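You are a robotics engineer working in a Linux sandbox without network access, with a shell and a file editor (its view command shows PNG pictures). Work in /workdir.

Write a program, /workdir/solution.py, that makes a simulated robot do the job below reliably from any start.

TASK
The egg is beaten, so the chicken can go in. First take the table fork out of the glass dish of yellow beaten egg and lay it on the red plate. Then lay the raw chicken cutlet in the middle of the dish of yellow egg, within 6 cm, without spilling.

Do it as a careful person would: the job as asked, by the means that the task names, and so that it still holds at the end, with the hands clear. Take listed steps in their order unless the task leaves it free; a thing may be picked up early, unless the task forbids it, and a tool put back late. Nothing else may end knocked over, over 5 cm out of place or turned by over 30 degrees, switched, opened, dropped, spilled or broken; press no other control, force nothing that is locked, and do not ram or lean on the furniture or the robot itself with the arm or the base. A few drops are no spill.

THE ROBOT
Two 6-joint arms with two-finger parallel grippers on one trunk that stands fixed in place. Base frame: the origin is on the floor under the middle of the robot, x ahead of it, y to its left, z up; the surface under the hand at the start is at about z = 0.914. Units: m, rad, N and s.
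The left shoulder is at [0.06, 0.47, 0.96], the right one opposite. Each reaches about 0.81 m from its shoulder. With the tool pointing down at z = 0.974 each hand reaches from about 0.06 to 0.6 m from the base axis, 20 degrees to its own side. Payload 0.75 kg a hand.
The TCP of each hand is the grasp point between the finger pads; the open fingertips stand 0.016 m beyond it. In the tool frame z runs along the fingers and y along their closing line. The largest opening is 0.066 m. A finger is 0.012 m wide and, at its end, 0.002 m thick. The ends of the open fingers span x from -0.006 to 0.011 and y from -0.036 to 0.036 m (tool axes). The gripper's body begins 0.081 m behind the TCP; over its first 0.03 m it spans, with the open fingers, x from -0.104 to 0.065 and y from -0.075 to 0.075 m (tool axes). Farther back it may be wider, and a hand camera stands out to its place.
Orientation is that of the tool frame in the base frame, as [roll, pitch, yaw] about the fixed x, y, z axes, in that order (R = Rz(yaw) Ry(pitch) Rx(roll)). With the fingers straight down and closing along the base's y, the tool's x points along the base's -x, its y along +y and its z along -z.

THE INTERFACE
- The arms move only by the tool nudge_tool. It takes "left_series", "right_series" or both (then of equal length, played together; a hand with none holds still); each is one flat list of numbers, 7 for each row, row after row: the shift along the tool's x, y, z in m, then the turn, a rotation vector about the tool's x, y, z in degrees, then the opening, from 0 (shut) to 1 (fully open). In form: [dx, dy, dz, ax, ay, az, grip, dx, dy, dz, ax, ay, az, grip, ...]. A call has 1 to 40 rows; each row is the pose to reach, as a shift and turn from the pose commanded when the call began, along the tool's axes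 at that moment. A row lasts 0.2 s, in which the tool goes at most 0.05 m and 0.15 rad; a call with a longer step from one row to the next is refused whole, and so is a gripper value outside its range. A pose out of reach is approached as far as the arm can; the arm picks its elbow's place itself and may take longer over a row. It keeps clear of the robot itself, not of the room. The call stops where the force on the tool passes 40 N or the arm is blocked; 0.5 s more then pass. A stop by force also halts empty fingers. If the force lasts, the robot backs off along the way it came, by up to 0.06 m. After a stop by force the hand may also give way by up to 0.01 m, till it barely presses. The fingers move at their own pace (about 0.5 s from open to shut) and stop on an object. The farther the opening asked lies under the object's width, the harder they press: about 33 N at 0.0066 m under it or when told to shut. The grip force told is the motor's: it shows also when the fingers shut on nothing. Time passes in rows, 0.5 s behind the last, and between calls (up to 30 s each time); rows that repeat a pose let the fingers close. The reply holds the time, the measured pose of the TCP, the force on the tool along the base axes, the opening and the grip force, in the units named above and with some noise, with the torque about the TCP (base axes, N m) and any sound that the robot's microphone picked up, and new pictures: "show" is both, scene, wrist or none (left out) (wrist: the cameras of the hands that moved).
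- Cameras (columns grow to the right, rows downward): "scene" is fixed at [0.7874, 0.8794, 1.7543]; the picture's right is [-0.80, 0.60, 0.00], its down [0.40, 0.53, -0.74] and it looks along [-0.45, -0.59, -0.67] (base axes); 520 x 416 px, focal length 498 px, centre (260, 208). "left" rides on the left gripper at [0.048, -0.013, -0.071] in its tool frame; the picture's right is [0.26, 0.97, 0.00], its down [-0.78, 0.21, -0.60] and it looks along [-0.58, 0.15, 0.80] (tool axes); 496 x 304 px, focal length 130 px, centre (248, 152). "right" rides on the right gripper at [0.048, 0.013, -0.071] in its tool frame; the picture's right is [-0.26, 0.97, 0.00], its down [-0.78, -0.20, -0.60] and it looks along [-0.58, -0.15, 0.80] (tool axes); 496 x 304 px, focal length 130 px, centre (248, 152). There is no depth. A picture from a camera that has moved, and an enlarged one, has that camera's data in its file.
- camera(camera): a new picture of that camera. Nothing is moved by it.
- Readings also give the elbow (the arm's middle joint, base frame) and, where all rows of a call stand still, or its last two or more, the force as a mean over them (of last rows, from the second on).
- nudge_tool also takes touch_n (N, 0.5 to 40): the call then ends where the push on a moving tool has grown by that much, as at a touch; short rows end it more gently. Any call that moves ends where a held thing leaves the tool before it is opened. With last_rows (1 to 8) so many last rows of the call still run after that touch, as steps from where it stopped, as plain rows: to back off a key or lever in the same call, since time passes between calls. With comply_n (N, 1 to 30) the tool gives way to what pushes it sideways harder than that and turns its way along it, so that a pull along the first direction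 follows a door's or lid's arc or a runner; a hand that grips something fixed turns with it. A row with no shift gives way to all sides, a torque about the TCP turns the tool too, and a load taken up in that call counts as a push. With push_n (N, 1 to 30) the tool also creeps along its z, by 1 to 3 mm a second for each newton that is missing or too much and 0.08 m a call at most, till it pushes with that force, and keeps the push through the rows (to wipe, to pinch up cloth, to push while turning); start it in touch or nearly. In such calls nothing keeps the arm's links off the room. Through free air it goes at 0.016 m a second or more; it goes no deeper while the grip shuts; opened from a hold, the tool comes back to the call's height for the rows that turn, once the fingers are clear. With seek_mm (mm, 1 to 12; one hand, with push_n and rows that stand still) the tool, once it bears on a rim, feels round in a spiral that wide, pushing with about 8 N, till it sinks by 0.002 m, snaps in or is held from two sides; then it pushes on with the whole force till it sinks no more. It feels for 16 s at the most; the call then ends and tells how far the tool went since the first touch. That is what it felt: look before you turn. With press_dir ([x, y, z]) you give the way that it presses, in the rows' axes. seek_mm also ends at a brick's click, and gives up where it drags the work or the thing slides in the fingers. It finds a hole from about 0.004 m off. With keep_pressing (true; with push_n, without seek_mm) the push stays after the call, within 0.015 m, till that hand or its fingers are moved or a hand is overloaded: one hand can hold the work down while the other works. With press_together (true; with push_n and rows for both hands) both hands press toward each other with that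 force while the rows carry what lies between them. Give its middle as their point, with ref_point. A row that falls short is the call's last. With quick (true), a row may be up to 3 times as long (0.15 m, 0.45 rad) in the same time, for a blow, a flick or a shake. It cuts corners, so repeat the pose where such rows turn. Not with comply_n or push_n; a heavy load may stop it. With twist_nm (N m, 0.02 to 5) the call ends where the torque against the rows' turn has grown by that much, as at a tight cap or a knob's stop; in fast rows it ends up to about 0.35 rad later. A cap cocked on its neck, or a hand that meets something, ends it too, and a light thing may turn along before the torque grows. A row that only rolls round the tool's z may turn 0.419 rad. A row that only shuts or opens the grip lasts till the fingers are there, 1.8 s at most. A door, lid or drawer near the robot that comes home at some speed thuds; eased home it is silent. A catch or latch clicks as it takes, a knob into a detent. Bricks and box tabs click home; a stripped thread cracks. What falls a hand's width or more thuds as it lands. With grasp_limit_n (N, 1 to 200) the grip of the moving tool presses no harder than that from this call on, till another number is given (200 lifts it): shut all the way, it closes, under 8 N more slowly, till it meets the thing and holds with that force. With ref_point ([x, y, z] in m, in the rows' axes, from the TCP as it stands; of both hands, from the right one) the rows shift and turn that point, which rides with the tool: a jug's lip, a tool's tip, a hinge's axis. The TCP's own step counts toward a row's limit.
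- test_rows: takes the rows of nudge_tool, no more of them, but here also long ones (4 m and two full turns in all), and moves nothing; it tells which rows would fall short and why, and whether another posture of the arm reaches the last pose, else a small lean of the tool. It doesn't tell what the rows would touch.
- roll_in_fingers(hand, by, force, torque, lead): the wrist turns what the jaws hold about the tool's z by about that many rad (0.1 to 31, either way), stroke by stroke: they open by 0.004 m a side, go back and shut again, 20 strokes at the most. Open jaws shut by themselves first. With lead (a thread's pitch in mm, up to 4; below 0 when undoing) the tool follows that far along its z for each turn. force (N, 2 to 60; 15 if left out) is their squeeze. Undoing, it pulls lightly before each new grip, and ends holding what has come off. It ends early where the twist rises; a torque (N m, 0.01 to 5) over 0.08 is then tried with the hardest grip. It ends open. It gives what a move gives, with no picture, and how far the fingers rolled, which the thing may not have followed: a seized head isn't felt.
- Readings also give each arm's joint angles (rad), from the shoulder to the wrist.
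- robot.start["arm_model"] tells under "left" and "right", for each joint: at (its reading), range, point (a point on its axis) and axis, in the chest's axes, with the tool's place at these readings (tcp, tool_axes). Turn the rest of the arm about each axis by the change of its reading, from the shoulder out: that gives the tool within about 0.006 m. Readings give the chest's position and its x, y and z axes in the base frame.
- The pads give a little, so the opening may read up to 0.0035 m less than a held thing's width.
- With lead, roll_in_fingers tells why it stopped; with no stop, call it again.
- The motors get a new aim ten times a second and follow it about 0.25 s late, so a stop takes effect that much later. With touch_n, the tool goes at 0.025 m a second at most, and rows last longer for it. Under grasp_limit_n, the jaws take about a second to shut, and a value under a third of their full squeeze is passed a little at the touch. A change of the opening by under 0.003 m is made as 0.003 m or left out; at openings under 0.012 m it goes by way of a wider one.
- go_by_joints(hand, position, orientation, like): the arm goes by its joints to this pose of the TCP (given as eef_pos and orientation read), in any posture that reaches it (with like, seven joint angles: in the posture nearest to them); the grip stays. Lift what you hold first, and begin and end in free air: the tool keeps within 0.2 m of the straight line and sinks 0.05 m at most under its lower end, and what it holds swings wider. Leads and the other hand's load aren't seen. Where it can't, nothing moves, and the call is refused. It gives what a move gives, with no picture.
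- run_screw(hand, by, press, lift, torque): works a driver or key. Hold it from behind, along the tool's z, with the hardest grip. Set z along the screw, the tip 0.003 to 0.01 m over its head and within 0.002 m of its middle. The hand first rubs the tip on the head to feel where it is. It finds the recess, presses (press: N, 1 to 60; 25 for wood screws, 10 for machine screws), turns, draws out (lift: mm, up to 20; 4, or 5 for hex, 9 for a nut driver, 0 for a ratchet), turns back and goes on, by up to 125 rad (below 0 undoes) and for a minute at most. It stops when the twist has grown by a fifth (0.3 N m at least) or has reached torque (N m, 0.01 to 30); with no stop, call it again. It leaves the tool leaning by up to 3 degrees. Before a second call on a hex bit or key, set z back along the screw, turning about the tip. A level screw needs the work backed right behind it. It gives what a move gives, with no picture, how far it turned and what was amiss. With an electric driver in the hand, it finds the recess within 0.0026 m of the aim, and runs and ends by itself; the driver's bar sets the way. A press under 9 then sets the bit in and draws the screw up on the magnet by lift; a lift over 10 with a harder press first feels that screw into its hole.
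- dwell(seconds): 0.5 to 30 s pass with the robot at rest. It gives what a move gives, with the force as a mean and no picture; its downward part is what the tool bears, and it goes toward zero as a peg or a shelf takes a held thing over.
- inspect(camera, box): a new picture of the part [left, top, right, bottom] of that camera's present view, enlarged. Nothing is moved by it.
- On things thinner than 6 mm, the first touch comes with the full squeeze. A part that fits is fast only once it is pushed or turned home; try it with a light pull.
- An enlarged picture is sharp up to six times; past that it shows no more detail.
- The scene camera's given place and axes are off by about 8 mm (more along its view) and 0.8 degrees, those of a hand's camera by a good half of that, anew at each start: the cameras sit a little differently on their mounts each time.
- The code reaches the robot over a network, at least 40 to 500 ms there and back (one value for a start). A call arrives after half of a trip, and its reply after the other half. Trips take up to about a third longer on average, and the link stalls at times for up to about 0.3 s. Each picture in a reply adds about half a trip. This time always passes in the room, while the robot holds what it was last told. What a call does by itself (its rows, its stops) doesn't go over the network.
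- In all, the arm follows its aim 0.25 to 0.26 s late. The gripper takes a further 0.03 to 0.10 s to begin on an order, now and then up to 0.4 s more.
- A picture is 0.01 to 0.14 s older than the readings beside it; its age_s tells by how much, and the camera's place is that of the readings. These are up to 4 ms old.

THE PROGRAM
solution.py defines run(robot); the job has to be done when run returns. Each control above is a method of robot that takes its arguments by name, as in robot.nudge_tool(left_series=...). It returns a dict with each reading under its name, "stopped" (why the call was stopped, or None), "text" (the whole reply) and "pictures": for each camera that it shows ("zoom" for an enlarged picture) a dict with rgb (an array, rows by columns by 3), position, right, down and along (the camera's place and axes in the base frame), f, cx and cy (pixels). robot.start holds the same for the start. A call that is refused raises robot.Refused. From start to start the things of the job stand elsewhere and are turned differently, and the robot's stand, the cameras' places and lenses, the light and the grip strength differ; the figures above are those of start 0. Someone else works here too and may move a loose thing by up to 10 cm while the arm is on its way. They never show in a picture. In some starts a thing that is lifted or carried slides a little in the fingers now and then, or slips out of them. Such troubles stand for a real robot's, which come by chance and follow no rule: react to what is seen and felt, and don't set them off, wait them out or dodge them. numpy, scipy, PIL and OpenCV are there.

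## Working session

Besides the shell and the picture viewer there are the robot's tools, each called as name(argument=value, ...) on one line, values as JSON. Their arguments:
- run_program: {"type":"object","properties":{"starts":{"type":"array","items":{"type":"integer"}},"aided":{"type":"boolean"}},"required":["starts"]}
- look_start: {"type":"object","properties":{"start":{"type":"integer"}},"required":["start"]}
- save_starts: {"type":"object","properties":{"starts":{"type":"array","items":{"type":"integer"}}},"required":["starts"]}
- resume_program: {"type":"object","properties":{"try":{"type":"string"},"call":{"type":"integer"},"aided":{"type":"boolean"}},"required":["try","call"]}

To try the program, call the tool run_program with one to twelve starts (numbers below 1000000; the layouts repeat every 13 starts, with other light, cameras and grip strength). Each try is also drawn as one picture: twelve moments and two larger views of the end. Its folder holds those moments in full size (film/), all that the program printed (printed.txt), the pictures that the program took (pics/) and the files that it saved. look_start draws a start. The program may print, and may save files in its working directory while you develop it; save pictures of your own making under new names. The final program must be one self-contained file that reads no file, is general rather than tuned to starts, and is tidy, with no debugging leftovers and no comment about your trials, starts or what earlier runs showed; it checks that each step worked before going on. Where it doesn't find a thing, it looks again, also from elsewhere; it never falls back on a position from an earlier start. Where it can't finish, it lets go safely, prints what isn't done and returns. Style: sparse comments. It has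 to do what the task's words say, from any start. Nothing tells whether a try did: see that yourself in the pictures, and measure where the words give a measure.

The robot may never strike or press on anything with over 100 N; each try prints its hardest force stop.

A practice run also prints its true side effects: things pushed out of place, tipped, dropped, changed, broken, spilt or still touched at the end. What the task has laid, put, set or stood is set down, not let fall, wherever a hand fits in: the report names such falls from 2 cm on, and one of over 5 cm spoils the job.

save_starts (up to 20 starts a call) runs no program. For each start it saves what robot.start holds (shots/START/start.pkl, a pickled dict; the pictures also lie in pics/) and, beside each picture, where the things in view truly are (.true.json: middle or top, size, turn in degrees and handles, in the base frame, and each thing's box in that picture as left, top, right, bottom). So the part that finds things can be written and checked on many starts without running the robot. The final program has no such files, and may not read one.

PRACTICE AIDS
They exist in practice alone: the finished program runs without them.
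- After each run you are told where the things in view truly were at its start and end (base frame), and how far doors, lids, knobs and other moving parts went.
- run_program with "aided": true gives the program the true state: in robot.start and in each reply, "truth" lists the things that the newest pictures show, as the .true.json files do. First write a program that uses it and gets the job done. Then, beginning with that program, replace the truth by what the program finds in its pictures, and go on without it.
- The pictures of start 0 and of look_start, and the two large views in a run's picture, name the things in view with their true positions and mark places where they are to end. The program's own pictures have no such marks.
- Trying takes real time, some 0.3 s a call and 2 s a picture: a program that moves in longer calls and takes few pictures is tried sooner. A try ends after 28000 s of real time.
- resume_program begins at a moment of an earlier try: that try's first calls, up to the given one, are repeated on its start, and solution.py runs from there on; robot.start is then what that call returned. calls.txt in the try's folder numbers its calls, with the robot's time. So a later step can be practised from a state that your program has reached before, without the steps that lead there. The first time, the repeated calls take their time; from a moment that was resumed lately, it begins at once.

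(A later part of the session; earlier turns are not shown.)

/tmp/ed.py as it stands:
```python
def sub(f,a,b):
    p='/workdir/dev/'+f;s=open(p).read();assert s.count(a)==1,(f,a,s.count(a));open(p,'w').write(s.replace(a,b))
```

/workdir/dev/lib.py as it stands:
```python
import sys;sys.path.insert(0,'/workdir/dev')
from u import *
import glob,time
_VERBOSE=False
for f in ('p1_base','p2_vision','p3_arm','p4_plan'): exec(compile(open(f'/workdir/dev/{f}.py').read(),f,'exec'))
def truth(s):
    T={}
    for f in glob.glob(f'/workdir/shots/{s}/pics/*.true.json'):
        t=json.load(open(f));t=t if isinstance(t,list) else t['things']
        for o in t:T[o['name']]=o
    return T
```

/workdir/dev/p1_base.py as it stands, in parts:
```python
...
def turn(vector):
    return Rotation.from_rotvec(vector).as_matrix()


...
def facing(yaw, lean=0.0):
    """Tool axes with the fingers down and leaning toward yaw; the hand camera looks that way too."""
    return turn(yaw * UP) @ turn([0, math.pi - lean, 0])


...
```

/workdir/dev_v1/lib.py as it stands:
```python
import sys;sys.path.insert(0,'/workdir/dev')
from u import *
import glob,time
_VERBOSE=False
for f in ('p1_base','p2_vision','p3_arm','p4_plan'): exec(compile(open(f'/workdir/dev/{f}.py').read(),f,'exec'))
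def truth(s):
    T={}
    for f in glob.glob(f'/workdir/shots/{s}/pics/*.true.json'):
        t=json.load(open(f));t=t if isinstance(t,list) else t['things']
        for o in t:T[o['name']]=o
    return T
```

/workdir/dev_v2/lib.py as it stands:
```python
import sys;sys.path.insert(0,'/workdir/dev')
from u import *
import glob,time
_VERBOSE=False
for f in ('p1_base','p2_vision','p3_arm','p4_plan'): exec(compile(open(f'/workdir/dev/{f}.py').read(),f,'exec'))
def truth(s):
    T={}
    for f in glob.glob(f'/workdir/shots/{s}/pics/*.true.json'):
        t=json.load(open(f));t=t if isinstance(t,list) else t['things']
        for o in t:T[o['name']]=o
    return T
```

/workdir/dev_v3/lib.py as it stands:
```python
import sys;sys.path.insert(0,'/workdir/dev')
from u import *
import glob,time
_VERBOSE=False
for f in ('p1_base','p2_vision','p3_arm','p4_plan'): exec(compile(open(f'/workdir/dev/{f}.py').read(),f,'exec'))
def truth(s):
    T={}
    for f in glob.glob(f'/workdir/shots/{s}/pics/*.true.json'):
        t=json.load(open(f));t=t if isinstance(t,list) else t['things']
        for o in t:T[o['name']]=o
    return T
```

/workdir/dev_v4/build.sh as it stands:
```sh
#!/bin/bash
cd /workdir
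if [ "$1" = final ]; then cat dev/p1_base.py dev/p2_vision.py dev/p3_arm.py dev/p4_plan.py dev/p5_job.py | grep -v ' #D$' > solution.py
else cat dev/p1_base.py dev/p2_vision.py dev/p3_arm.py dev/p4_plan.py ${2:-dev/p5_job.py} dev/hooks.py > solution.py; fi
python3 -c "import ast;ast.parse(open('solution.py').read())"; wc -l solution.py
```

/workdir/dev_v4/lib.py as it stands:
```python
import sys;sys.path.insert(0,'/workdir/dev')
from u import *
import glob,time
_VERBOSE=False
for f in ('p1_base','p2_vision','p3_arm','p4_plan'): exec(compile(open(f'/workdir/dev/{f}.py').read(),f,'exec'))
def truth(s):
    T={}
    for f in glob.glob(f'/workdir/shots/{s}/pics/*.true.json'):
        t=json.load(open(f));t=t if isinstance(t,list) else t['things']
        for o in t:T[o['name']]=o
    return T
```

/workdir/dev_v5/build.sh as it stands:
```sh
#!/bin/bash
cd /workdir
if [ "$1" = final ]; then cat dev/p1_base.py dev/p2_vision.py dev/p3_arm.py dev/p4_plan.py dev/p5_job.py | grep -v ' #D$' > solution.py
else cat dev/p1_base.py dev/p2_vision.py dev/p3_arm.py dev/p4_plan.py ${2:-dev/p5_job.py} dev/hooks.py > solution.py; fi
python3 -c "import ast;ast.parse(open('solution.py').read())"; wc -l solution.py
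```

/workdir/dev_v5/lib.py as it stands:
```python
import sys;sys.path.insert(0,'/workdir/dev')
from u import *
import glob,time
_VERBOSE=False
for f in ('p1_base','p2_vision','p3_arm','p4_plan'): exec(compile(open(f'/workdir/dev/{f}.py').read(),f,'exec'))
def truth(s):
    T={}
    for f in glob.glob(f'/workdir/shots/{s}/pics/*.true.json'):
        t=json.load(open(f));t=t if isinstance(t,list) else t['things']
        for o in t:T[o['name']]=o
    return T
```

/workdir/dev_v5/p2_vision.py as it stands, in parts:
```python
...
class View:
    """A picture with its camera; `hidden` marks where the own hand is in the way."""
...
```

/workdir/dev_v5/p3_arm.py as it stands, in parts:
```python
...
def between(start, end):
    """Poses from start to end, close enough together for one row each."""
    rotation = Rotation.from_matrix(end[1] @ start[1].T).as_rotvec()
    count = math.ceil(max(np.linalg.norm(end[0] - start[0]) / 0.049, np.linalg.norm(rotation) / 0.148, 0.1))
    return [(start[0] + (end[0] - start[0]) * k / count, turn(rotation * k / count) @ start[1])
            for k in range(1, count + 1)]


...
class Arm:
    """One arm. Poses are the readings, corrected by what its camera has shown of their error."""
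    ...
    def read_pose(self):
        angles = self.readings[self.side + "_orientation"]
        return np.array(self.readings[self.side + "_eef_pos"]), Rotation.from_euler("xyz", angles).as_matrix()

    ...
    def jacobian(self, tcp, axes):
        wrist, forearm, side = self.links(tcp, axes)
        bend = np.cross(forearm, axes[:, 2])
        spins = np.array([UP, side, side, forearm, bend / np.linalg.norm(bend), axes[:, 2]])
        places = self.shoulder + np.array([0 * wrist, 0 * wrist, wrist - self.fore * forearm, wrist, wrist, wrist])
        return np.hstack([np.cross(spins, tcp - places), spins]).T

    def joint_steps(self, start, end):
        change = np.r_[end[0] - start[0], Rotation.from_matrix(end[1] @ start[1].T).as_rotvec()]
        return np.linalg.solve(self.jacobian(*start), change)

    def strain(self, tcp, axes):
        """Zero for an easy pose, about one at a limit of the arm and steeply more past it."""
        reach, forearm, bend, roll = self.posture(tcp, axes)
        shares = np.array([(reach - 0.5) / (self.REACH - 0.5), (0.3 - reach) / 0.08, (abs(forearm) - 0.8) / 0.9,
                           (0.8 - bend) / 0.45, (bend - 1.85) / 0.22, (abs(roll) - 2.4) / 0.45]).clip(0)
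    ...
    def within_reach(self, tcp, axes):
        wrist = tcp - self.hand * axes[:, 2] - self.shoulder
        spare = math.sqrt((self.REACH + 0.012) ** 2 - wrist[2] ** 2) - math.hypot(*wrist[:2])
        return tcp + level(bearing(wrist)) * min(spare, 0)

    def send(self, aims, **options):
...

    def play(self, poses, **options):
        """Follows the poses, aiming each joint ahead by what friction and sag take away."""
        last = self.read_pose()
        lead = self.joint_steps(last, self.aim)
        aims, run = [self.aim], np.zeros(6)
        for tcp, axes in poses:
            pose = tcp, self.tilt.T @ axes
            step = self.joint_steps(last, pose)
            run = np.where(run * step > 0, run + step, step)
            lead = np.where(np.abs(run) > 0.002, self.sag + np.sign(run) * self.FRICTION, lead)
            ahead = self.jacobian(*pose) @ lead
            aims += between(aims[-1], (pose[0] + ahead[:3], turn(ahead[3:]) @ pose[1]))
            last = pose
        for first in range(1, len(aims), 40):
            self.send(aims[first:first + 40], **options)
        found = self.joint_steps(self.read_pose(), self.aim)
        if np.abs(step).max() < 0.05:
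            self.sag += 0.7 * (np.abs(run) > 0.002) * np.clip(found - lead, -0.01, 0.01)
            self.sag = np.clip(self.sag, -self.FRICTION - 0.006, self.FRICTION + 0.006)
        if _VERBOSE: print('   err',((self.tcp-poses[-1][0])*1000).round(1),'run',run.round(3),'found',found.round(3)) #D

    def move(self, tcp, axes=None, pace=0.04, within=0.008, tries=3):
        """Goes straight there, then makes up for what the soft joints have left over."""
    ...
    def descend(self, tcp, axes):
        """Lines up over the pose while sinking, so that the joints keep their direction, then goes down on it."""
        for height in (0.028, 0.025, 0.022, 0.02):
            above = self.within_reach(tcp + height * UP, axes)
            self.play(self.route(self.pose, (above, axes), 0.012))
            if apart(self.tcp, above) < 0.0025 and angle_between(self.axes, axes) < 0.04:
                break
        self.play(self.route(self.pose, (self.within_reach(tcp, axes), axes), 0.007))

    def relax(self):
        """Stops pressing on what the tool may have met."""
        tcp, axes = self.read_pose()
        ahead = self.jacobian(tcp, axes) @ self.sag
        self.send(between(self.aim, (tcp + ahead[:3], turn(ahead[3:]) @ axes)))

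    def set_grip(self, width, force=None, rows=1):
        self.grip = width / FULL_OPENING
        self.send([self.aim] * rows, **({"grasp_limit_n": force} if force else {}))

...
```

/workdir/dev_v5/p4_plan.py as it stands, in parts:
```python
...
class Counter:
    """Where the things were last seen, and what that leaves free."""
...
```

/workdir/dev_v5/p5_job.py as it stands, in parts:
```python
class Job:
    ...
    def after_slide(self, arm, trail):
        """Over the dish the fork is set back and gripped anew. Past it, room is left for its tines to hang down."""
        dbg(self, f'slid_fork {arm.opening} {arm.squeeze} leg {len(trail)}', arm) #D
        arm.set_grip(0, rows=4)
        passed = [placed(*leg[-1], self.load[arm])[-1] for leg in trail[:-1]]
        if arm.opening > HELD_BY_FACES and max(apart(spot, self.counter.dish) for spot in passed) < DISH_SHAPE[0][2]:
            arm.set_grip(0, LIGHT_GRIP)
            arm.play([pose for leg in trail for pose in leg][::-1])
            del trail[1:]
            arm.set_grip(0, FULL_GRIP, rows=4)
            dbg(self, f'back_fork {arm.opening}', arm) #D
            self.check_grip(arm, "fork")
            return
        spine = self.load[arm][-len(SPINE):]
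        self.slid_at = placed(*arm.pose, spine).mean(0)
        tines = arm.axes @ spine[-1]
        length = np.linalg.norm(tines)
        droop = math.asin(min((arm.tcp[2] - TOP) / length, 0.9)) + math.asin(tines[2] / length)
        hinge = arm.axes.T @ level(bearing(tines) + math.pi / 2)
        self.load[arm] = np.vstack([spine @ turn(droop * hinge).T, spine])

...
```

```bash
cd /workdir && cat > /tmp/g.py <<'EOF'
import pickle,sys,numpy as np
from scipy.spatial.transform import Rotation as R
np.set_printoptions(precision=1,suppress=True,linewidth=200)
L=pickle.load(open(f'/workdir/runs/{int(sys.argv[1]):03d}_start{sys.argv[2]}/log.pkl','rb'))
lo,hi=int(sys.argv[3]),int(sys.argv[4])
aim=None
for n,name,a,d in L:
    if name!='nudge_tool' or 'left_series' not in a: continue
    p=np.array(d['left_eef_pos']);A=R.from_euler('xyz',d['left_orientation']).as_matrix()
    if aim is None: aim=(p,A);continue
    r=np.array(a['left_series']).reshape(-1,7)
    aim=(aim[0]+aim[1]@r[-1,:3],aim[1]@R.from_rotvec(r[-1,3:6],degrees=True).as_matrix())
    extra=[f'{k}: {d[k]}' for k in d if not k.startswith(('left_','right_','chest','time_s','pictures','truth','stopped'))]
    if lo<=n<=hi: print(n,len(r),'p-aim',(p-aim[0])*1000,R.from_matrix(A@aim[1].T).as_rotvec(degrees=True),'F',d['left_force'],np.round(d['left_joint angles'],2).tolist() if extra else '',d['stopped'] or '',extra or '')
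EOF
python3 /tmp/g.py 41 234 42 96 | cut -c1-330
```

```text
43 4 p-aim [ 0.7 -1.9  6.2] [-0.5 -1.4  2.8] F [17.6, -2.6, 18.2] [0.1, 0.5, 0.0, 1.2, 0.36, 1.81, -2.48]  ["left joints allow a turn about the tool's z of: [0.524, -5.411]"]
44 3 p-aim [  0.6   0.9 -19.5] [0.7 1.6 2.6] F [-0.2, 0.0, -7.8] [0.1, 0.5, 0.0, 1.13, 0.37, 1.86, -2.43]  ["left joints allow a turn about the tool's z of: [0.524, -5.411]"]
45 4 p-aim [-0.7  0.7 -3.1] [ 0.7 -0.5  2.8] F [-20.5, 1.7, -8.1] [0.1, 0.49, 0.0, 1.0, 0.39, 1.98, -2.37]  ["left joints allow a turn about the tool's z of: [0.698, -5.411]"]
46 2 p-aim [-1.3 -0.2 -3.2] [ 0.6 -0.5  2.5] F [-20.5, 2.5, -9.7] [0.1, 0.5, 0.0, 0.93, 0.4, 2.04, -2.35]  ["left joints allow a turn about the tool's z of: [0.698, -5.411]"]
47 7 p-aim [ 0.9  1.8 -1.3] [ 0.7 -0.6  2.4] F [4.6, 0.3, 5.3] [0.13, 0.52, 0.0, 0.96, 0.44, 1.97, -2.22]  ["left joints allow a turn about the tool's z of: [0.698, -5.236]"]
48 3 p-aim [  4.2   1.4 -15.8] [0.9 1.3 2.4] F [23.7, -3.0, 6.5] [0.16, 0.51, 0.0, 0.98, 0.48, 1.92, -2.13]  ["left joints allow a turn about the tool's z of: [0.873, -5.061]"]
49 2 p-aim [  5.4   1.2 -16.6] [1.1 1.3 2.7] F [25.0, -4.3, 5.9] [0.19, 0.51, 0.0, 0.99, 0.51, 1.88, -2.04]  ["left joints allow a turn about the tool's z of: [0.873, -5.061]"]
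50 3 p-aim [  7.2   1.4 -17.3] [1.1 1.2 2.4] F [24.5, -4.2, 5.0] [0.22, 0.5, 0.0, 1.01, 0.55, 1.81, -1.94]  ["left joints allow a turn about the tool's z of: [1.047, -4.887]"]
51 3 p-aim [  7.8   1.2 -16.8] [1.2 1.1 2.4] F [20.6, -4.7, 4.2] [0.27, 0.49, 0.0, 1.04, 0.58, 1.73, -1.83]  ["left joints allow a turn about the tool's z of: [1.222, -4.887]"]
52 3 p-aim [  9.2   1.2 -17.4] [1.5 1.  2.3] F [21.5, -7.0, 4.8] [0.31, 0.49, 0.0, 1.06, 0.61, 1.65, -1.72]  ["left joints allow a turn about the tool's z of: [1.222, -4.712]"]
53 2 p-aim [ 10.9   1.1 -18.2] [1.6 1.  2.2] F [21.9, -6.6, 4.5] [0.34, 0.49, 0.0, 1.08, 0.63, 1.59, -1.65]  ["left joints allow a turn about the tool's z of: [1.396, -4.712]"]
54 3 p-aim [ 11.8   1.7 -19. ] [1.8 1.1 2.5] F [22.0, -8.4, 2.9] [0.39, 0.48, 0.0, 1.12, 0.65, 1.49, -1.55]  ["left joints allow a turn about the tool's z of: [1.396, -4.538]"]
55 3 p-aim [ 12.3   0.8 -16.8] [1.8 0.8 2.2] F [18.4, -6.5, 4.2] [0.44, 0.48, 0.0, 1.14, 0.67, 1.4, -1.44]  ["left joints allow a turn about the tool's z of: [1.571, -4.363]"]
56 3 p-aim [11.9  1.8 -0.8] [ 0.8 -1.   2.4] F [0.5, 2.0, 4.0] [0.49, 0.48, 0.0, 1.15, 0.67, 1.29, -1.34]  ["left joints allow a turn about the tool's z of: [1.571, -4.363]"]
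57 3 p-aim [12.6  1.  -3.6] [ 0.7 -0.7  2.2] F [1.6, 0.2, 5.4] [0.55, 0.5, 0.0, 1.15, 0.67, 1.19, -1.23]  ["left joints allow a turn about the tool's z of: [1.745, -4.189]"]
58 3 p-aim [11.2  1.4 -7.5] [1.1 0.1 2.2] F [-15.3, 12.2, -4.4] [0.62, 0.52, 0.0, 1.13, 0.64, 1.09, -1.1]  ["left joints allow a turn about the tool's z of: [1.92, -4.014]"]
59 3 p-aim [13.7  3.  -9.4] [ 1.2 -0.1  2.3] F [-15.1, 13.8, -3.6] [0.68, 0.56, 0.0, 1.1, 0.6, 1.0, -0.97]  ["left joints allow a turn about the tool's z of: [2.094, -4.014]"]
60 3 p-aim [14.9  3.2 -9.4] [ 1.5 -0.3  2.3] F [-15.1, 15.1, -3.0] [0.74, 0.6, 0.0, 1.04, 0.53, 0.92, -0.81]  ["left joints allow a turn about the tool's z of: [2.269, -3.84]"]
61 6 p-aim [ 18.3   1.  -11.6] [ 1.4 -0.2  2.6] F [-15.3, 17.9, -3.7] [0.83, 0.71, 0.0, 0.88, 0.38, 0.84, -0.53]  ["left joints allow a turn about the tool's z of: [2.443, -3.491]"]
62 4 p-aim [ 19.8   1.5 -11.4] [ 1.3 -0.   2.4] F [-16.7, 19.0, -4.4] [0.85, 0.74, 0.0, 0.83, 0.35, 0.84, -0.47]  ["left joints allow a turn about the tool's z of: [2.443, -3.491]"]
64 3 p-aim [ 21.6  -0.6 -35.1] [2.9 0.9 3. ] F [21.1, -21.7, 0.8] [0.85, 0.73, 0.0, 0.91, 0.34, 0.79, -0.48]  ["left joints allow a turn about the tool's z of: [2.443, -3.491]"]
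65 3 p-aim [ 20.6  -1.3 -29.8] [2.6 0.8 2.6] F [16.9, -19.4, 2.3] [0.85, 0.73, 0.0, 0.92, 0.35, 0.79, -0.49]  ["left joints allow a turn about the tool's z of: [2.443, -3.491]"]
66 2 p-aim [ 20.8  -0.6 -31.4] [2.7 0.8 2.8] F [17.5, -19.3, 1.9] [0.85, 0.73, 0.0, 0.93, 0.35, 0.77, -0.49]  ["left joints allow a turn about the tool's z of: [2.443, -3.491]"]
67 3 p-aim [ 21.6  -1.3 -23.4] [2.4 0.5 2.8] F [14.6, -15.2, 2.9] [0.85, 0.73, 0.0, 0.91, 0.34, 0.78, -0.48]  ["left joints allow a turn about the tool's z of: [2.443, -3.491]"]
68 6 p-aim [ 19.9  -0.7 -25.5] [2.3 0.6 2.6] F [14.5, -15.7, 2.1] [0.85, 0.74, 0.0, 0.97, 0.37, 0.72, -0.52]  ["left joints allow a turn about the tool's z of: [2.443, -3.491]"]
69 7 p-aim [ 19.8  -0.6 -25.5] [2.3 0.6 2.6] F [8.3, -10.4, 0.1] [0.85, 0.74, 0.0, 0.97, 0.38, 0.71, -0.52]  ["left joints allow a turn about the tool's z of: [2.443, -3.491]"]
71 1 p-aim [ 19.7  -0.5 -25.3] [2.3 0.6 2.6] F [9.3, -10.7, -0.3] [0.85, 0.74, 0.0, 0.98, 0.38, 0.71, -0.52]  ["left joints allow a turn about the tool's z of: [2.443, -3.491]"]
72 1 p-aim [ 19.7  -0.5 -25.3] [2.3 0.6 2.6] F [9.9, -10.1, -1.0] [0.85, 0.74, 0.0, 0.98, 0.38, 0.71, -0.52]  ["left joints allow a turn about the tool's z of: [2.443, -3.491]"]
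73 1 p-aim [ 19.6  -0.5 -25. ] [2.3 0.6 2.6] F [5.9, -7.3, -1.7] [0.85, 0.74, 0.0, 0.98, 0.38, 0.71, -0.52]  ["left joints allow a turn about the tool's z of: [2.443, -3.491]"]
74 5 p-aim [18.4 -1.1 -8.9] [ 1.1 -0.5  2.3] F [-18.8, 21.6, -8.3] [0.85, 0.75, 0.0, 0.65, 0.26, 0.96, -0.38]  ["left joints allow a turn about the tool's z of: [2.618, -3.316]"]
75 24 p-aim [ -4.3 -13.8  -2.7] [ 0.3 -0.4  2.8] F [7.2, -3.5, 6.7] [0.04, -0.6, 0.0, 1.74, 0.06, 1.97, 0.09]  ["left joints allow a turn about the tool's z of: [3.142, -2.967]"]
79 18 p-aim [19.  -1.7 -9.6] [ 1.3 -0.2  2.9] F [-8.2, 17.0, -2.5] [1.07, 0.56, 0.0, 1.14, -0.13, 0.9, 0.3]  ["left joints allow a turn about the tool's z of: [3.316, -2.618]"]
80 2 p-aim [ 21.8  -5.6 -29.5] [2.8 0.1 2.9] F [11.5, -21.3, 1.4] [1.08, 0.56, 0.0, 1.15, -0.14, 0.89, 0.3]  ["left joints allow a turn about the tool's z of: [3.316, -2.618]"]
82 4 p-aim [ 18.4  -7.5 -13.8] [ 1.2 -0.6  2.7] F [3.3, -9.0, 2.1] [1.08, 0.57, 0.0, 1.13, -0.1, 0.97, 0.27]  ["left joints allow a turn about the tool's z of: [3.316, -2.793]"]
83 3 p-aim [ 17.8  -7.2 -14.8] [ 1.5 -0.2  2.5] F [5.2, -11.5, 3.2] [1.08, 0.57, 0.0, 1.13, -0.09, 0.96, 0.27]  ["left joints allow a turn about the tool's z of: [3.316, -2.793]"]
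84 3 p-aim [ 18.8  -5.6 -16.7] [ 2.  -0.5  2.7] F [6.7, -13.9, 4.2] [1.08, 0.57, 0.0, 1.14, -0.1, 0.96, 0.28]  ["left joints allow a turn about the tool's z of: [3.316, -2.793]"]
85 3 p-aim [ 19.3  -5.3 -17.7] [ 1.8 -0.5  2.8] F [7.3, -14.0, 3.7] [1.08, 0.58, 0.0, 1.15, -0.1, 0.95, 0.28]  ["left joints allow a turn about the tool's z of: [3.316, -2.793]"]
86 6 p-aim [ 19.5  -5.7 -15.1] [ 1.6 -0.6  2.9] F [5.8, -10.0, 3.3] [1.08, 0.59, 0.0, 1.18, -0.11, 0.89, 0.29]  ["left joints allow a turn about the tool's z of: [3.316, -2.793]"]
88 1 p-aim [ 16.7  -3.6 -11.1] [ 1.  -0.3  2.1] F [-9.7, 18.6, -2.7] [1.07, 0.63, 0.0, 1.11, -0.13, 0.91, 0.3]  ["left joints allow a turn about the tool's z of: [3.316, -2.618]"]
89 4 p-aim [ 19.3  -4.5 -10.6] [ 1.2 -0.7  2.4] F [-5.6, 11.1, -1.5] [1.07, 0.63, 0.0, 1.1, -0.13, 0.92, 0.31]  ["left joints allow a turn about the tool's z of: [3.316, -2.618]"]
90 7 p-aim [ 19.4  -4.5 -10.8] [ 1.1 -0.6  2.5] F [-6.2, 9.8, -0.3] [1.07, 0.64, 0.0, 1.09, -0.13, 0.92, 0.31]  ["left joints allow a turn about the tool's z of: [3.316, -2.618]"]
91 1 p-aim [ 19.4  -4.5 -10.8] [ 1.2 -0.5  2.5] F [-6.2, 10.7, -1.5] [1.07, 0.64, 0.0, 1.09, -0.13, 0.92, 0.31]  ["left joints allow a turn about the tool's z of: [3.316, -2.618]"]
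92 1 p-aim [ 19.4  -4.5 -10.9] [ 1.2 -0.5  2.5] F [-5.8, 10.6, -1.4] [1.07, 0.64, 0.0, 1.09, -0.13, 0.92, 0.31]  ["left joints allow a turn about the tool's z of: [3.316, -2.618]"]
93 1 p-aim [ 19.4  -4.6 -10.9] [ 1.2 -0.5  2.5] F [-7.5, 11.3, -1.9] [1.07, 0.64, 0.0, 1.09, -0.13, 0.92, 0.31]  ["left joints allow a turn about the tool's z of: [3.316, -2.618]"]
94 5 p-aim [18.4 -3.6 -8.5] [ 1.1 -0.4  2.7] F [-13.0, 23.1, -8.9] [1.07, 0.66, 0.0, 0.75, -0.13, 1.19, 0.29]  ["left joints allow a turn about the tool's z of: [3.316, -2.618]"]
95 24 p-aim [ -4.8 -13.8  -4.5] [ 0.3 -0.7  2.5] F [5.8, -2.8, 4.9] [0.04, -0.6, 0.0, 1.75, 0.06, 1.96, 0.08]  ["left joints allow a turn about the tool's z of: [3.142, -2.967]"]
```

save_starts(starts=[234])

```text
shots/234: start.pkl, pics/000_scene.true.json, pics/000_right.true.json, pics/000_left.true.json
```

```bash
cd /workdir && cat > /tmp/g.py <<'EOF'
import pickle,sys,numpy as np
from scipy.spatial.transform import Rotation as R
np.set_printoptions(precision=1,suppress=True,linewidth=200)
L=pickle.load(open(f'/workdir/runs/{int(sys.argv[1]):03d}_start{sys.argv[2]}/log.pkl','rb'))
lo,hi=int(sys.argv[3]),int(sys.argv[4])
S=pickle.load(open(f'/workdir/shots/{sys.argv[2]}/start.pkl','rb'))
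print(S['left_eef_pos'],S['left_orientation'],S['left_joint angles'])
aim=np.array(S['left_eef_pos']),R.from_euler('xyz',S['left_orientation']).as_matrix()
for n,name,a,d in L:
    if name!='nudge_tool' or 'left_series' not in a: continue
    p=np.array(d['left_eef_pos']);A=R.from_euler('xyz',d['left_orientation']).as_matrix()
    r=np.array(a['left_series']).reshape(-1,7)
    aim=(aim[0]+aim[1]@r[-1,:3],aim[1]@R.from_rotvec(r[-1,3:6],degrees=True).as_matrix())
    extra=[f'{k}: {d[k]}' for k in d if not k.startswith(('left_','right_','chest','time_s','pictures','truth','stopped')) and 'allow a turn' not in k]
    if lo<=n<=hi or extra: print(n,len(r),(p*100).round().tolist(),'p-aim',(p-aim[0])*1000,R.from_matrix(A@aim[1].T).as_rotvec(degrees=True),d['stopped'] or '',extra or '')
EOF
python3 /tmp/g.py 41 234 0 42 | cut -c1-400
```

```text
[0.2963, 0.1951, 1.1118] [3.133, -0.007, -3.142] [0.86, 0.033, 0.0, 1.356, 0.0, 1.763, 0.86]
1 18 [23.0, 47.0, 117.0] p-aim [ 1.7  0.7 -0.6] [-0.7 -0.2 -0. ]  
4 12 [36.0, 28.0, 114.0] p-aim [-1.8  2.7  0.8] [-0.3  0.1  0.6]  
8 13 [23.0, 47.0, 117.0] p-aim [ 2.6 -0.  -1.6] [-0.6 -0.1 -0.3]  
10 38 [51.0, 17.0, 103.0] p-aim [-1.1 -0.7  5.2] [-0.4 -0.2  0.3]  
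12 4 [51.0, 18.0, 101.0] p-aim [  0.1  -3.1 -12.7] [ 0.8  1.5 -0.4]  
13 6 [50.0, 19.0, 98.0] p-aim [-1.3 -1.4  5.5] [-0.4 -0.1 -0.1]  
15 4 [51.0, 19.0, 98.0] p-aim [-0.6 -0.9  4.3] [-0.3 -0.1 -0.3]  
16 3 [51.0, 19.0, 101.0] p-aim [ -0.6  -0.2 -18.3] [1.1 1.7 0. ]  
17 3 [51.0, 19.0, 104.0] p-aim [  0.6  -1.3 -17.8] [1.1 1.5 0. ]  
18 3 [50.0, 19.0, 107.0] p-aim [  0.8  -1.8 -19.4] [1.  1.7 0. ]  
19 9 [49.0, 27.0, 105.0] p-aim [ 2.  -3.5 -8.9] [ 0.3  1.1 -0.4]  
20 10 [47.0, 37.0, 103.0] p-aim [ 1.4 -3.1 -8.1] [-0.3  1.1 -0.5]  
23 3 [48.0, 36.0, 101.0] p-aim [-0.2  0.4  5. ] [-0.9 -0.3  0.2]  
24 6 [47.0, 36.0, 98.0] p-aim [-0.7  0.2  4. ] [-0.7 -0.2  0.3]  
25 7 [47.0, 36.0, 98.0] p-aim [ 0.1 -0.2  2.8] [-0.7 -0.4  0.2]  
27 1 [47.0, 36.0, 98.0] p-aim [-0.4  0.   2.4] [-0.5 -0.2  0.2]  
28 1 [47.0, 36.0, 98.0] p-aim [-0.4  0.   2.3] [-0.5 -0.2  0.2]  
29 1 [47.0, 36.0, 98.0] p-aim [-0.5  0.   2.1] [-0.5 -0.1  0.2]  
30 5 [47.0, 36.0, 106.0] p-aim [  0.2  -0.7 -12.3] [0.3 1.5 0.2]  
31 35 [23.0, 47.0, 117.0] p-aim [0.3 1.3 0.1] [-0.6  0.3 -0.5]  
33 9 [39.0, 34.0, 114.0] p-aim [-1.9  1.7  2.3] [-0.5  0.1  0.7]  
35 27 [49.0, 37.0, 106.0] p-aim [ 1.6 -0.2  0.8] [-0.3 -0.7  3.1]  
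37 7 [47.0, 36.0, 100.0] p-aim [  3.8   0.3 -12.8] [-0.   1.3  3. ]  
38 2 [47.0, 36.0, 100.0] p-aim [  2.4  -1.2 -15.5] [0.3 1.5 3. ]  
39 2 [47.0, 36.0, 100.0] p-aim [  4.   -3.7 -11.9] [0.1 0.8 2.6]  
40 2 [47.0, 36.0, 100.0] p-aim [  3.3  -2.9 -11.3] [-0.   1.   2.6]  
41 4 [48.0, 36.0, 98.0] p-aim [ 3.1 -1.9  8.1] [-0.8 -1.4  2.6]  
```

```bash
cd /workdir && python3 - <<'EOF'
import pickle,numpy as np
np.set_printoptions(precision=3,suppress=True,linewidth=200)
L=pickle.load(open('/workdir/runs/041_start234/log.pkl','rb'))
for n,name,a,d in L:
    if n in(33,35,37) and name=='nudge_tool':
        print(n,{k:v for k,v in d.items() if k not in('truth','pictures') and not k.startswith(('right','chest'))})
        if n==35: print(np.array(a['left_series']).reshape(-1,7)[[0,8,16,20,22,24,25,26]])
EOF
python3 - <<'EOF'
import pickle,glob,collections,re
c=collections.Counter();ex={}
for f in sorted(glob.glob('/workdir/runs/0[23]*_start*/log.pkl'))[-45:]:
    try: L=pickle.load(open(f,'rb'))
    except Exception: continue
    for n,name,a,d in L:
        if name!='nudge_tool': continue
        for k in d:
            if not k.startswith(('left_','right_','chest','time_s','pictures','truth','stopped')) and 'allow a turn' not in k:
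                kk=re.sub(r'[-\d.]+','#',k);c[kk]+=1;ex[kk]=(f[14:27],n,k,d[k])
for k in c: print(c[k],ex[k])
EOF
```

```text
33 {'stopped': None, 'time_s': 76.8, 'left_eef_pos': [0.3882, 0.3369, 1.1388], 'left_orientation': [-3.107, -0.026, 2.768], 'left_force': [-11.5, 5.9, -11.7], 'left_moment': [-0.15, -0.24, 0.02], 'left_opening': 0.0658, 'left_grasp_force': 0.0, 'left_joint angles': [0.365, 0.038, 0.0, 1.26, 0.037, 1.871, 0.002], 'left_elbow': [0.1258, 0.445, 1.2578], "left joints allow a turn about the tool's z of": [2.967, -2.967]}
35 {'stopped': None, 'time_s': 88.1, 'left_eef_pos': [0.4875, 0.3699, 1.0627], 'left_orientation': [3.114, 0.553, 0.534], 'left_force': [7.3, -0.2, 5.9], 'left_moment': [-0.06, -0.02, 0.03], 'left_opening': 0.0658, 'left_grasp_force': 0.1, 'left_joint angles': [0.082, 0.623, 0.0, 0.733, 0.412, 2.194, -2.346], 'left_elbow': [0.283, 0.452, 1.1691], "left joints allow a turn about the tool's z of": [0.698, -5.411]}
[[ -0.      0.001   0.002   0.011   0.043   0.39    1.   ]
 [ -0.029   0.023   0.027   3.707  -8.577  38.094   1.   ]
 [ -0.062   0.05    0.046  14.915 -17.088  83.593   1.   ]
 [ -0.078   0.063   0.058  23.532 -18.564 105.751   1.   ]
 [ -0.086   0.067   0.064  28.418 -18.325 116.49    1.   ]
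 [ -0.081   0.07    0.069  31.765 -17.309 123.305   1.   ]
 [ -0.079   0.07    0.07   32.802 -17.096 125.276   1.   ]
 [ -0.078   0.07    0.071  33.326 -16.979 126.259   1.   ]]
37 {'stopped': None, 'time_s': 92.2, 'left_eef_pos': [0.4743, 0.3594, 1.0008], 'left_orientation': [3.101, 0.516, 0.543], 'left_force': [23.0, -2.2, 3.9], 'left_moment': [-0.06, 0.31, -0.08], 'left_opening': 0.0438, 'left_grasp_force': 0.1, 'left_joint angles': [0.106, 0.508, 0.0, 1.124, 0.354, 1.89, -2.436], 'left_elbow': [0.2569, 0.4488, 1.193], "left joints allow a turn about the tool's z of": [0.524, -5.411]}
23 ('034_start167/', 76, 'left hand out of reach, approached as far as the arm can', 'row 4 (row 4: joint 5 at its end (1 is at the shoulder); short by 0.023 m and 0.0 rad)')
```

```bash
cd /workdir && export OMP_NUM_THREADS=1 && cat > /tmp/h.py <<'EOF'
exec(open('/workdir/dev/lib.py').read())
import glob,json
S=pickle.load(open('/workdir/shots/234/start.pkl','rb'))
print(S['arm_model']['left']['range'])
arm=Arm(None,dict(S),'left')
def pose(d): return np.array(d['left_eef_pos']),Rotation.from_euler('xyz',d['left_orientation']).as_matrix()
allf=[]
for run in sorted(sum([glob.glob(f'/workdir/runs/{int(r):03d}_start*') for r in sys.argv[1:]],[])):
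    try: L=pickle.load(open(run+'/log.pkl','rb'))
    except Exception: continue
    last=None;m=None
    for n,name,a,d in L:
        if name=='nudge_tool': last=d
        if name=='inspect' and a['camera']=='left':
            v=View(d['pictures']['zoom']);p,A=pose(last);m=A.T@(v.place-p),A.T@v.axes;break
    if m is None: continue
    j=json.load(open(run+'/pics/000_left.json'));A=np.array([j['right'],j['down'],j['along']]).T@m[1].T
    A=Rotation.from_matrix(A).as_matrix();aim=np.array(j['position'])-A@m[0],A
    F=[];ev=[]
    for n,name,a,d in L:
        if name=='go_by_joints' and a['hand']=='left': aim=np.array(a['position']),Rotation.from_euler('xyz',a['orientation']).as_matrix();ev.append(f'G{n}')
        if name!='nudge_tool' or 'left_series' not in a: continue
        r=np.array(a['left_series']).reshape(-1,7)
        aim=(aim[0]+aim[1]@r[-1,:3],aim[1]@turn(np.radians(r[-1,3:6])))
        if d['stopped'] or any('out of reach' in k for k in d): aim=pose(d);ev.append(f'{"S" if d["stopped"] else "R"}{n}');continue
        F.append(np.r_[n,arm.joint_steps(pose(d),aim)])
    F=np.array(F);ex=np.abs(F[:,1:])-arm.FRICTION
    bad=F[ex.max(1)>0.02,0].astype(int)
    if ev or len(bad): print(run[14:],len(F),'p90',(np.percentile(ex,90,axis=0)*1000).round().astype(int),ev[:5],'bad',len(bad),bad[:4])
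    else: allf.append(ex)
if allf:
    E=np.vstack(allf);print(len(allf),'clean runs');[print(q,(np.percentile(E,q,axis=0)*1000).round()) for q in (50,90,99,100)]
EOF
python3 /tmp/h.py 30 31 32 33 35 37 38 41 2>&1 | cut -c1-150 | tail -50
```

```text
[[-3.05433, 3.05433], [-1.81514, 1.22173], [0.0, 0.0], [0.03491, 3.10669], [-3.05433, 3.05433], [-1.8326, 2.19911], [-3.05433, 3.05433]]
030_start122 17 p90 [ 6 16  7 18  5 15] [] bad 2 [ 1 13]
030_start127 22 p90 [ 8 17  6 11  2  8] ['R36'] bad 2 [12 16]
030_start141 24 p90 [ 6 14  2  9  3 11] ['R40'] bad 2 [1 8]
031_start127 23 p90 [ 8 20  8 11  4  6] [] bad 3 [17 18 20]
031_start141 26 p90 [ 4 23 10 10  6 11] ['R44'] bad 6 [ 1  8 12 16]
032_start144 77 p90 [ 7 16  6 10  6 10] ['S90'] bad 5 [ 62  67  79 100]
032_start147 130 p90 [ 8 17  9  7  9 11] [] bad 20 [ 1 50 51 60]
032_start150 197 p90 [6 9 8 9 8 9] ['S67', 'S101', 'S122', 'S137', 'S207'] bad 14 [ 1 78 79 90]
032_start152 68 p90 [4 8 7 9 6 9] [] bad 7 [ 1  8 57 68]
033_start144 73 p90 [ 5 17  4  7  6  8] [] bad 3 [58 74 87]
033_start147 62 p90 [16 22 15 10 11 13] ['R69', 'R88'] bad 13 [ 1 51 70 76]
033_start150 93 p90 [10  7  9 11  8 10] ['S124'] bad 5 [  1   8  50 112]
033_start152 59 p90 [ 4  5  8 14  8 15] ['S96'] bad 5 [ 1  8 51 57]
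033_start161 192 p90 [ 6 17  7 14  9  8] ['R42', 'R44'] bad 5 [16 76 78 84]
033_start163 75 p90 [ 3 18 11  4  9  4] [] bad 6 [70 71 72 74]
035_start170 62 p90 [ 7 14  7 16  5 12] ['S52'] bad 3 [32 66 88]
035_start171 70 p90 [ 4 14  5  7  2  5] ['S86'] bad 2 [44 98]
035_start173 65 p90 [ 7  3  3 17  5 12] ['S53'] bad 6 [ 1  8 42 43]
035_start175 66 p90 [14  4 10  9 10  8] ['S78'] bad 3 [36 43 90]
035_start176 64 p90 [ 6 17  6 13  8  8] ['S52'] bad 9 [34 35 36 38]
037_start209 46 p90 [5 9 7 5 6 4] [] bad 3 [31 38 53]
038_start156 86 p90 [ 5 25  3 17  7 10] [] bad 24 [ 8 11 13 17]
038_start158 62 p90 [ 8 14  9 14  6  9] ['S67'] bad 6 [44 46 64 70]
038_start163 76 p90 [ 6 18 11 10 11  5] ['S90'] bad 9 [40 42 65 73]
038_start165 67 p90 [ 7 10  4 12  8  7] ['S113'] bad 6 [ 1  8 60 71]
041_start234 119 p90 [ 17  80 112  42  41  70] [] bad 98 [35 37 38 39]
2 clean runs
50 [ -1. -11.  -3.   5.  -2.   0.]
90 [ 8. 12.  2. 11.  3.  8.]
99 [16. 15.  7. 14.  8. 12.]
100 [16. 15.  7. 15.  9. 13.]
```

```bash
cd /workdir && cat dev/p1_base.py dev/p2_vision.py dev/p3_arm.py | grep -v ' #D$' > solution.py && cat >> solution.py <<'EOF'
def run(robot):
    np.set_printoptions(precision=1,suppress=True)
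    rd=dict(robot.start);arm=Arm(robot,rd,'left')
    def rep(t):
        p,A=arm.read_pose();print(t,round(rd['time_s'],1),(p*1000).round(1),'p-aim',(p-arm.aim[0])*1000,Rotation.from_matrix(A@arm.aim[1].T).as_rotvec(degrees=True),(arm.joint_steps((p,A),arm.aim)*1000).round(),arm.opening,arm.squeeze)
    arm.move(np.array([.4,.3,1.1]),facing(-.5,.3));rep('moved')
    arm.set_grip(0,6,rows=7);rep('shut')
    arm.aim=arm.aim[0],turn([0,0,.05])@arm.aim[1]
    arm.move(np.array([.38,0,1.1]),facing(-.8,.4),tries=1);rep('drifted')
    for k in range(2):
        p,A=arm.read_pose();ahead=arm.jacobian(p,A)@np.array([0,-0.005,-0.002,0,-0.002,0])
        p,A=p+ahead[:3],turn(ahead[3:])@A
        r=robot.go_by_joints(hand='left',position=p.tolist(),orientation=Rotation.from_matrix(A).as_euler('xyz').tolist(),like=rd['left_joint angles'])
        rd.update(r);arm.aim=p,A;rep('anchored')
        if not k: print(r['text'][:500])
        arm.send([arm.aim]);rep('zero row')
        arm.move(np.array([.38,.4*(1-k),1.1]),facing(-.8*k,.4),tries=1);rep('far')
EOF
```

```text
(no output)
```

run_program(starts=[234], aided=true)

```text
start 234: the program crashed; ended at 12 s after 4 calls; force stops 0; side effects: none; picture: runs/043_start234/film.png
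truly, at the start (base frame, m): table fork middle [0.438, 0.202, 0.963], turned 165.0 degrees; red side plate middle [0.49, -0.17, 0.928], turned -107.0 degrees; chicken cutlet middle [0.357, -0.05, 0.921]; egg pie dish middle [0.367, 0.265, 0.94], turned -161.0 degrees; nozzle cap middle [0.336, 0.552, 1.096], turned -80.0 degrees; oil squeeze bottle middle [0.336, 0.552, 1.0], turned -80.0 degrees; vinegar squeeze bottle middle [0.395, 0.56, 0.972], turned -80.0 degrees; cayenne jar lid middle [0.559, 0.516, 1.014], turned -38.0 degrees; lid middle [0.354, 0.626, 1.109], turned -90.0 degrees; cayenne pepper jar middle [0.559, 0.516, 0.966], turned -38.0 degrees; olive oil bottle middle [0.354, 0.626, 1.015], turned -90.0 degrees
truly, at the end (base frame, m): table fork middle [0.438, 0.202, 0.963], turned 165.0 degrees; red side plate middle [0.49, -0.17, 0.928], turned -107.0 degrees; chicken cutlet middle [0.357, -0.05, 0.921]; egg pie dish middle [0.367, 0.265, 0.94], turned -161.0 degrees; cornstarch pie dish middle [0.781, 0.006, 0.936], turned -90.0 degrees
truly, parts that move: utensil unit top drawer slides from 0 (shut) to 460 (open) mm: 0 at the start, 0 to 0 on the way, 0 at the end
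moved 2.4 [ 398.5  300.8 1102. ] p-aim [ 1.1 -0.7 -4.7] [0.3 0.9 0.4] [ -0. -13.   2.   1.  -5.   7.] 0.066 0.1
shut 8.6 [ 398.7  301.8 1101.7] p-aim [ 1.3  0.3 -5. ] [ 0.   0.8 -0. ] [ -6. -10.  -3.   8.   1.  -7.] 0.0 20.6
drifted 11.5 [ 379.7   19.9 1104.2] p-aim [ 2.3 16.9  7.7] [ 0.5 -1.1 -0.8] [-18.  63. -80.  -7.  24. -36.] 0.0 20.6
Traceback (most recent call last):
  File "solution.py", line 725, in run
    r=robot.go_by_joints(hand='left',position=p.tolist(),orientation=Rotation.from_matrix(A).as_euler('xyz').tolist(),like=rd['left_joint angles'])
Refused: it found no way there; nothing moved
```

```bash
cd /workdir && python3 - <<'EOF'
exec(open('/tmp/ed.py').read())
sub('p3_arm.py','''        return np.linalg.solve(self.jacobian(*start), change)
''','''        return np.linalg.solve(self.jacobian(*start), change)

    def ahead(self, pose, steps):
        change = self.jacobian(*pose) @ steps
        return pose[0] + change[:3], turn(change[3:]) @ pose[1]
''')
sub('p3_arm.py','''    def play(self, poses, **options):''','''    def play(self, poses, touching=False):''')
sub('p3_arm.py','''            ahead = self.jacobian(*pose) @ lead
            aims += between(aims[-1], (pose[0] + ahead[:3], turn(ahead[3:]) @ pose[1]))
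''','''            aims += between(aims[-1], self.ahead(pose, lead))
''')
sub('p3_arm.py','''            self.send(aims[first:first + 40], **options)
        found = self.joint_steps(self.read_pose(), self.aim)
        if np.abs(step).max() < 0.05:
            self.sag += 0.7 * (np.abs(run) > 0.002) * np.clip(found - lead, -0.01, 0.01)
            self.sag = np.clip(self.sag, -self.FRICTION - 0.006, self.FRICTION + 0.006)
        if _VERBOSE: print('   err',((self.tcp-poses[-1][0])*1000).round(1),'run',run.round(3),'found',found.round(3)) #D
''','''            self.send(aims[first:first + 40])
        if np.abs(step).max() < 0.05:
            self.learn(lead, np.abs(run) > 0.002, touching)
        open('play.txt','a').write(f'{self.robot.n} {self.side[0]} {touching:d} err {((self.tcp-poses[-1][0])*1000).round()} step {np.abs(step).max():.3f} drift {(getattr(self,"_dr",lead*0)*1000).round()}\\n');self._dr=lead*0 #D

    def learn(self, lead, moved, touching):
        """Learns from how the joints trail the aim. More than a free joint can trail is an error of the noted aim."""
        trail = self.joint_steps(self.read_pose(), self.aim)
        if not touching:
            excess = (np.abs(trail) - 2 * self.FRICTION - 0.012).clip(0)
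            self._dr = np.clip(trail - lead, -2 * excess, 2 * excess) #D
            trail -= np.clip(trail - lead, -2 * excess, 2 * excess)
            self.aim = self.ahead(self.read_pose(), trail)
        self.sag += 0.7 * moved * np.clip(trail - lead, -0.01, 0.01)
        self.sag = np.clip(self.sag, -self.FRICTION - 0.006, self.FRICTION + 0.006)
''')
sub('p3_arm.py','''(self.within_reach(tcp, axes), axes), 0.007))''','''(self.within_reach(tcp, axes), axes), 0.007), touching=True)''')
sub('p3_arm.py','''        tcp, axes = self.read_pose()
        ahead = self.jacobian(tcp, axes) @ self.sag
        self.send(between(self.aim, (tcp + ahead[:3], turn(ahead[3:]) @ axes)))
''','''        self.send(between(self.aim, self.ahead(self.read_pose(), self.sag)))
''')
sub('p5_job.py','''for pose in leg][::-1])''','''for pose in leg][::-1], touching=True)''')
EOF
grep -n 'play(' dev/p5_job.py dev/p3_arm.py | cut -c1-150; dev/build.sh
```

```text
dev/p5_job.py:27:                arm.play(arm.route(arm.pose, above, 0.048) + arm.route(above, (home, facing(0)), 0.048))
dev/p5_job.py:31:        arm.play(find_way(self.counter, arm, (tcp, axes), pace, self.load.get(arm)))
dev/p5_job.py:52:        arm.play(arm.route(arm.pose, above, 0.048) + arm.route(above, (tcp, axes), 0.048))
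dev/p5_job.py:232:            arm.play(trail[-1])
dev/p5_job.py:245:            arm.play([pose for leg in trail for pose in leg][::-1], touching=True)
dev/p5_job.py:353:        arm.play(self.way_up(arm))
dev/p3_arm.py:150:    def play(self, poses, touching=False):
dev/p3_arm.py:186:            self.play(self.route(self.pose, (tcp, axes), pace))
dev/p3_arm.py:192:            self.play(self.route(self.pose, (above, axes), 0.012))
dev/p3_arm.py:195:        self.play(self.route(self.pose, (self.within_reach(tcp, axes), axes), 0.007), touching=True)
1431 solution.py
```

run_program(starts=[234,147], aided=true)

```text
start 234: the program ran to its end; ended at 202 s after 98 calls; force stops 0; side effects: none; picture: runs/044_start234/film.png
truly, at the start (base frame, m): table fork middle [0.438, 0.202, 0.963], turned 165.0 degrees; red side plate middle [0.49, -0.17, 0.928], turned -107.0 degrees; chicken cutlet middle [0.357, -0.05, 0.921]; egg pie dish middle [0.367, 0.265, 0.94], turned -161.0 degrees; nozzle cap middle [0.336, 0.552, 1.096], turned -80.0 degrees; oil squeeze bottle middle [0.336, 0.552, 1.0], turned -80.0 degrees; vinegar squeeze bottle middle [0.395, 0.56, 0.972], turned -80.0 degrees; cayenne jar lid middle [0.559, 0.516, 1.014], turned -38.0 degrees; lid middle [0.354, 0.626, 1.109], turned -90.0 degrees; cayenne pepper jar middle [0.559, 0.516, 0.966], turned -38.0 degrees; olive oil bottle middle [0.354, 0.626, 1.015], turned -90.0 degrees
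truly, at the end (base frame, m): table fork middle [0.478, -0.144, 0.948], turned -71.0 degrees; red side plate middle [0.49, -0.17, 0.928], turned -107.0 degrees; chicken cutlet middle [0.365, 0.26, 0.926]; egg pie dish middle [0.366, 0.265, 0.94], turned -158.0 degrees; nozzle cap middle [0.336, 0.552, 1.096], turned -80.0 degrees; lid middle [0.354, 0.626, 1.109], turned -90.0 degrees; oil squeeze bottle middle [0.336, 0.552, 1.0], turned -80.0 degrees; olive oil bottle middle [0.354, 0.626, 1.015], turned -90.0 degrees; vinegar squeeze bottle middle [0.395, 0.56, 0.972], turned -80.0 degrees; cayenne jar lid middle [0.559, 0.516, 1.014], turned -38.0 degrees; cayenne pepper jar middle [0.559, 0.516, 0.966], turned -38.0 degrees
truly, parts that move: utensil unit top drawer slides from 0 (shut) to 460 (open) mm: 0 at the start, 0 to 0 on the way, 0 at the end

start 147: the program ran to its end; ended at 123 s after 70 calls; force stops 0; side effects: none; picture: runs/044_start147/film.png
truly, at the start (base frame, m): table fork middle [0.303, 0.27, 0.963], turned -10.0 degrees; red side plate middle [0.53, -0.151, 0.928], turned 95.0 degrees; chicken cutlet middle [0.357, 0.0, 0.921]; egg pie dish middle [0.378, 0.213, 0.94], turned 23.0 degrees; oil squeeze bottle middle [0.336, 0.602, 1.0], turned -80.0 degrees; nozzle cap middle [0.395, 0.61, 1.041], turned -80.0 degrees
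truly, at the end (base frame, m): table fork middle [0.507, -0.123, 0.947], turned -51.0 degrees; red side plate middle [0.53, -0.151, 0.928], turned 95.0 degrees; chicken cutlet middle [0.384, 0.211, 0.926]; egg pie dish middle [0.378, 0.213, 0.94], turned 23.0 degrees; oil squeeze bottle middle [0.336, 0.602, 1.0], turned -80.0 degrees; nozzle cap middle [0.395, 0.61, 1.041], turned -80.0 degrees; olive oil bottle middle [0.354, 0.676, 1.015], turned -90.0 degrees; vinegar squeeze bottle middle [0.395, 0.61, 0.972], turned -80.0 degrees; cayenne jar lid middle [0.56, 0.566, 1.014], turned -38.0 degrees; cayenne pepper jar middle [0.56, 0.566, 0.966], turned -38.0 degrees
truly, parts that move: utensil unit top drawer slides from 0 (shut) to 460 (open) mm: 0 at the start, 0 to 0 on the way, 0 at the end
```

```bash
cd /workdir && for s in 234 147; do echo == $s; grep ' at ' runs/044_start$s/dbg.txt | sed 's/| fork[^F]*//' | cut -c1-120; grep -v 'drift \[[-0. ]*\]' runs/044_start$s/play.txt; echo fast: $(awk '{for(i=1;i<NF;i++) if($i=="step" && $(i+1)>=0.05) printf "%s ",$1}' runs/044_start$s/play.txt); done; grep 'fold' runs/044_start234/dbg.txt
```

```text
== 234
[14 39s] at grasp [0.5048 0.1857 0.984 ] [0.5051 0.1864 0.9807] F [2.0, -1.2, 5.7]
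[26 59s] at lay [0.4737 0.3662 0.9849] [0.4733 0.3663 0.982 ] 0.0126 F [2.0, -1.6, 5.0]
[39 94s] at grasp [0.4711 0.3642 0.982 ] [0.469  0.3608 0.9844] F [12.3, 1.1, 20.3]
[65 134s] at lay [ 0.4551 -0.0645  0.9554] [ 0.4536 -0.0644  0.9562] 0.0154 F [3.5, -4.4, 4.5]
[79 162s] at cutlet [ 0.3451 -0.0423  0.9316] [ 0.3467 -0.0421  0.9339] F [3.2, -2.8, 5.5]
[90 185s] at egg [0.3623 0.2684 0.9422] [0.3596 0.2691 0.9435] 0.0257 F [1.2, 1.8, 6.6]
2 r 0 err [-3. -2. -1.] step 0.031 drift [38.  0.  0. -1.  0.  6.]
31 l 0 err [-4.  2.  2.] step 0.012 drift [-14.   0.   0.   0.   0.  -7.]
35 l 0 err [ 3. -7. -6.] step 0.018 drift [ 0.  0. -6.  0. 32. 37.]
70 l 0 err [-6.  1.  3.] step 0.044 drift [-27.   0.   0.   6.   0. -22.]
74 l 0 err [-7. -7.  0.] step 0.033 drift [ 0.  0.  0.  0. -6.  0.]
76 l 0 err [-4. -6. -1.] step 0.039 drift [14.  0.  0.  0.  0.  0.]
95 l 0 err [-5.  2.  2.] step 0.034 drift [0. 0. 0. 1. 0. 0.]
fast: 8 33 57
== 147
[16 36s] at grasp [0.2343 0.2822 0.9879] [0.2348 0.2816 0.9854] F [-1.8, 0.3, 6.9]
[40 66s] at lay [ 0.4579 -0.0702  0.9554] [ 0.4577 -0.0699  0.9523] 0.0123 F [-6.7, 10.1, 0.5]
[53 91s] at cutlet [0.3496 0.0022 0.9317] [0.3482 0.0021 0.9314] F [2.1, -0.8, 7.6]
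[62 108s] at egg [0.3751 0.2168 0.9422] [0.3741 0.2165 0.943 ] 0.025 F [1.8, -0.2, 6.0]
1 l 0 err [-3.  2.  2.] step 0.037 drift [-14.   0.   0.   0.   0.   0.]
2 r 0 err [-5. -2.  1.] step 0.030 drift [29.  0.  0.  0.  0.  3.]
12 l 0 err [-2. -5. -0.] step 0.021 drift [6. 0. 0. 0. 0. 0.]
67 l 0 err [-3.  3. -0.] step 0.049 drift [-1.  0.  0.  0.  0. -4.]
fast: 10 45
[81 168s] fold 0.0334 3.1 [ 0.3467 -0.042   0.934 ]
```

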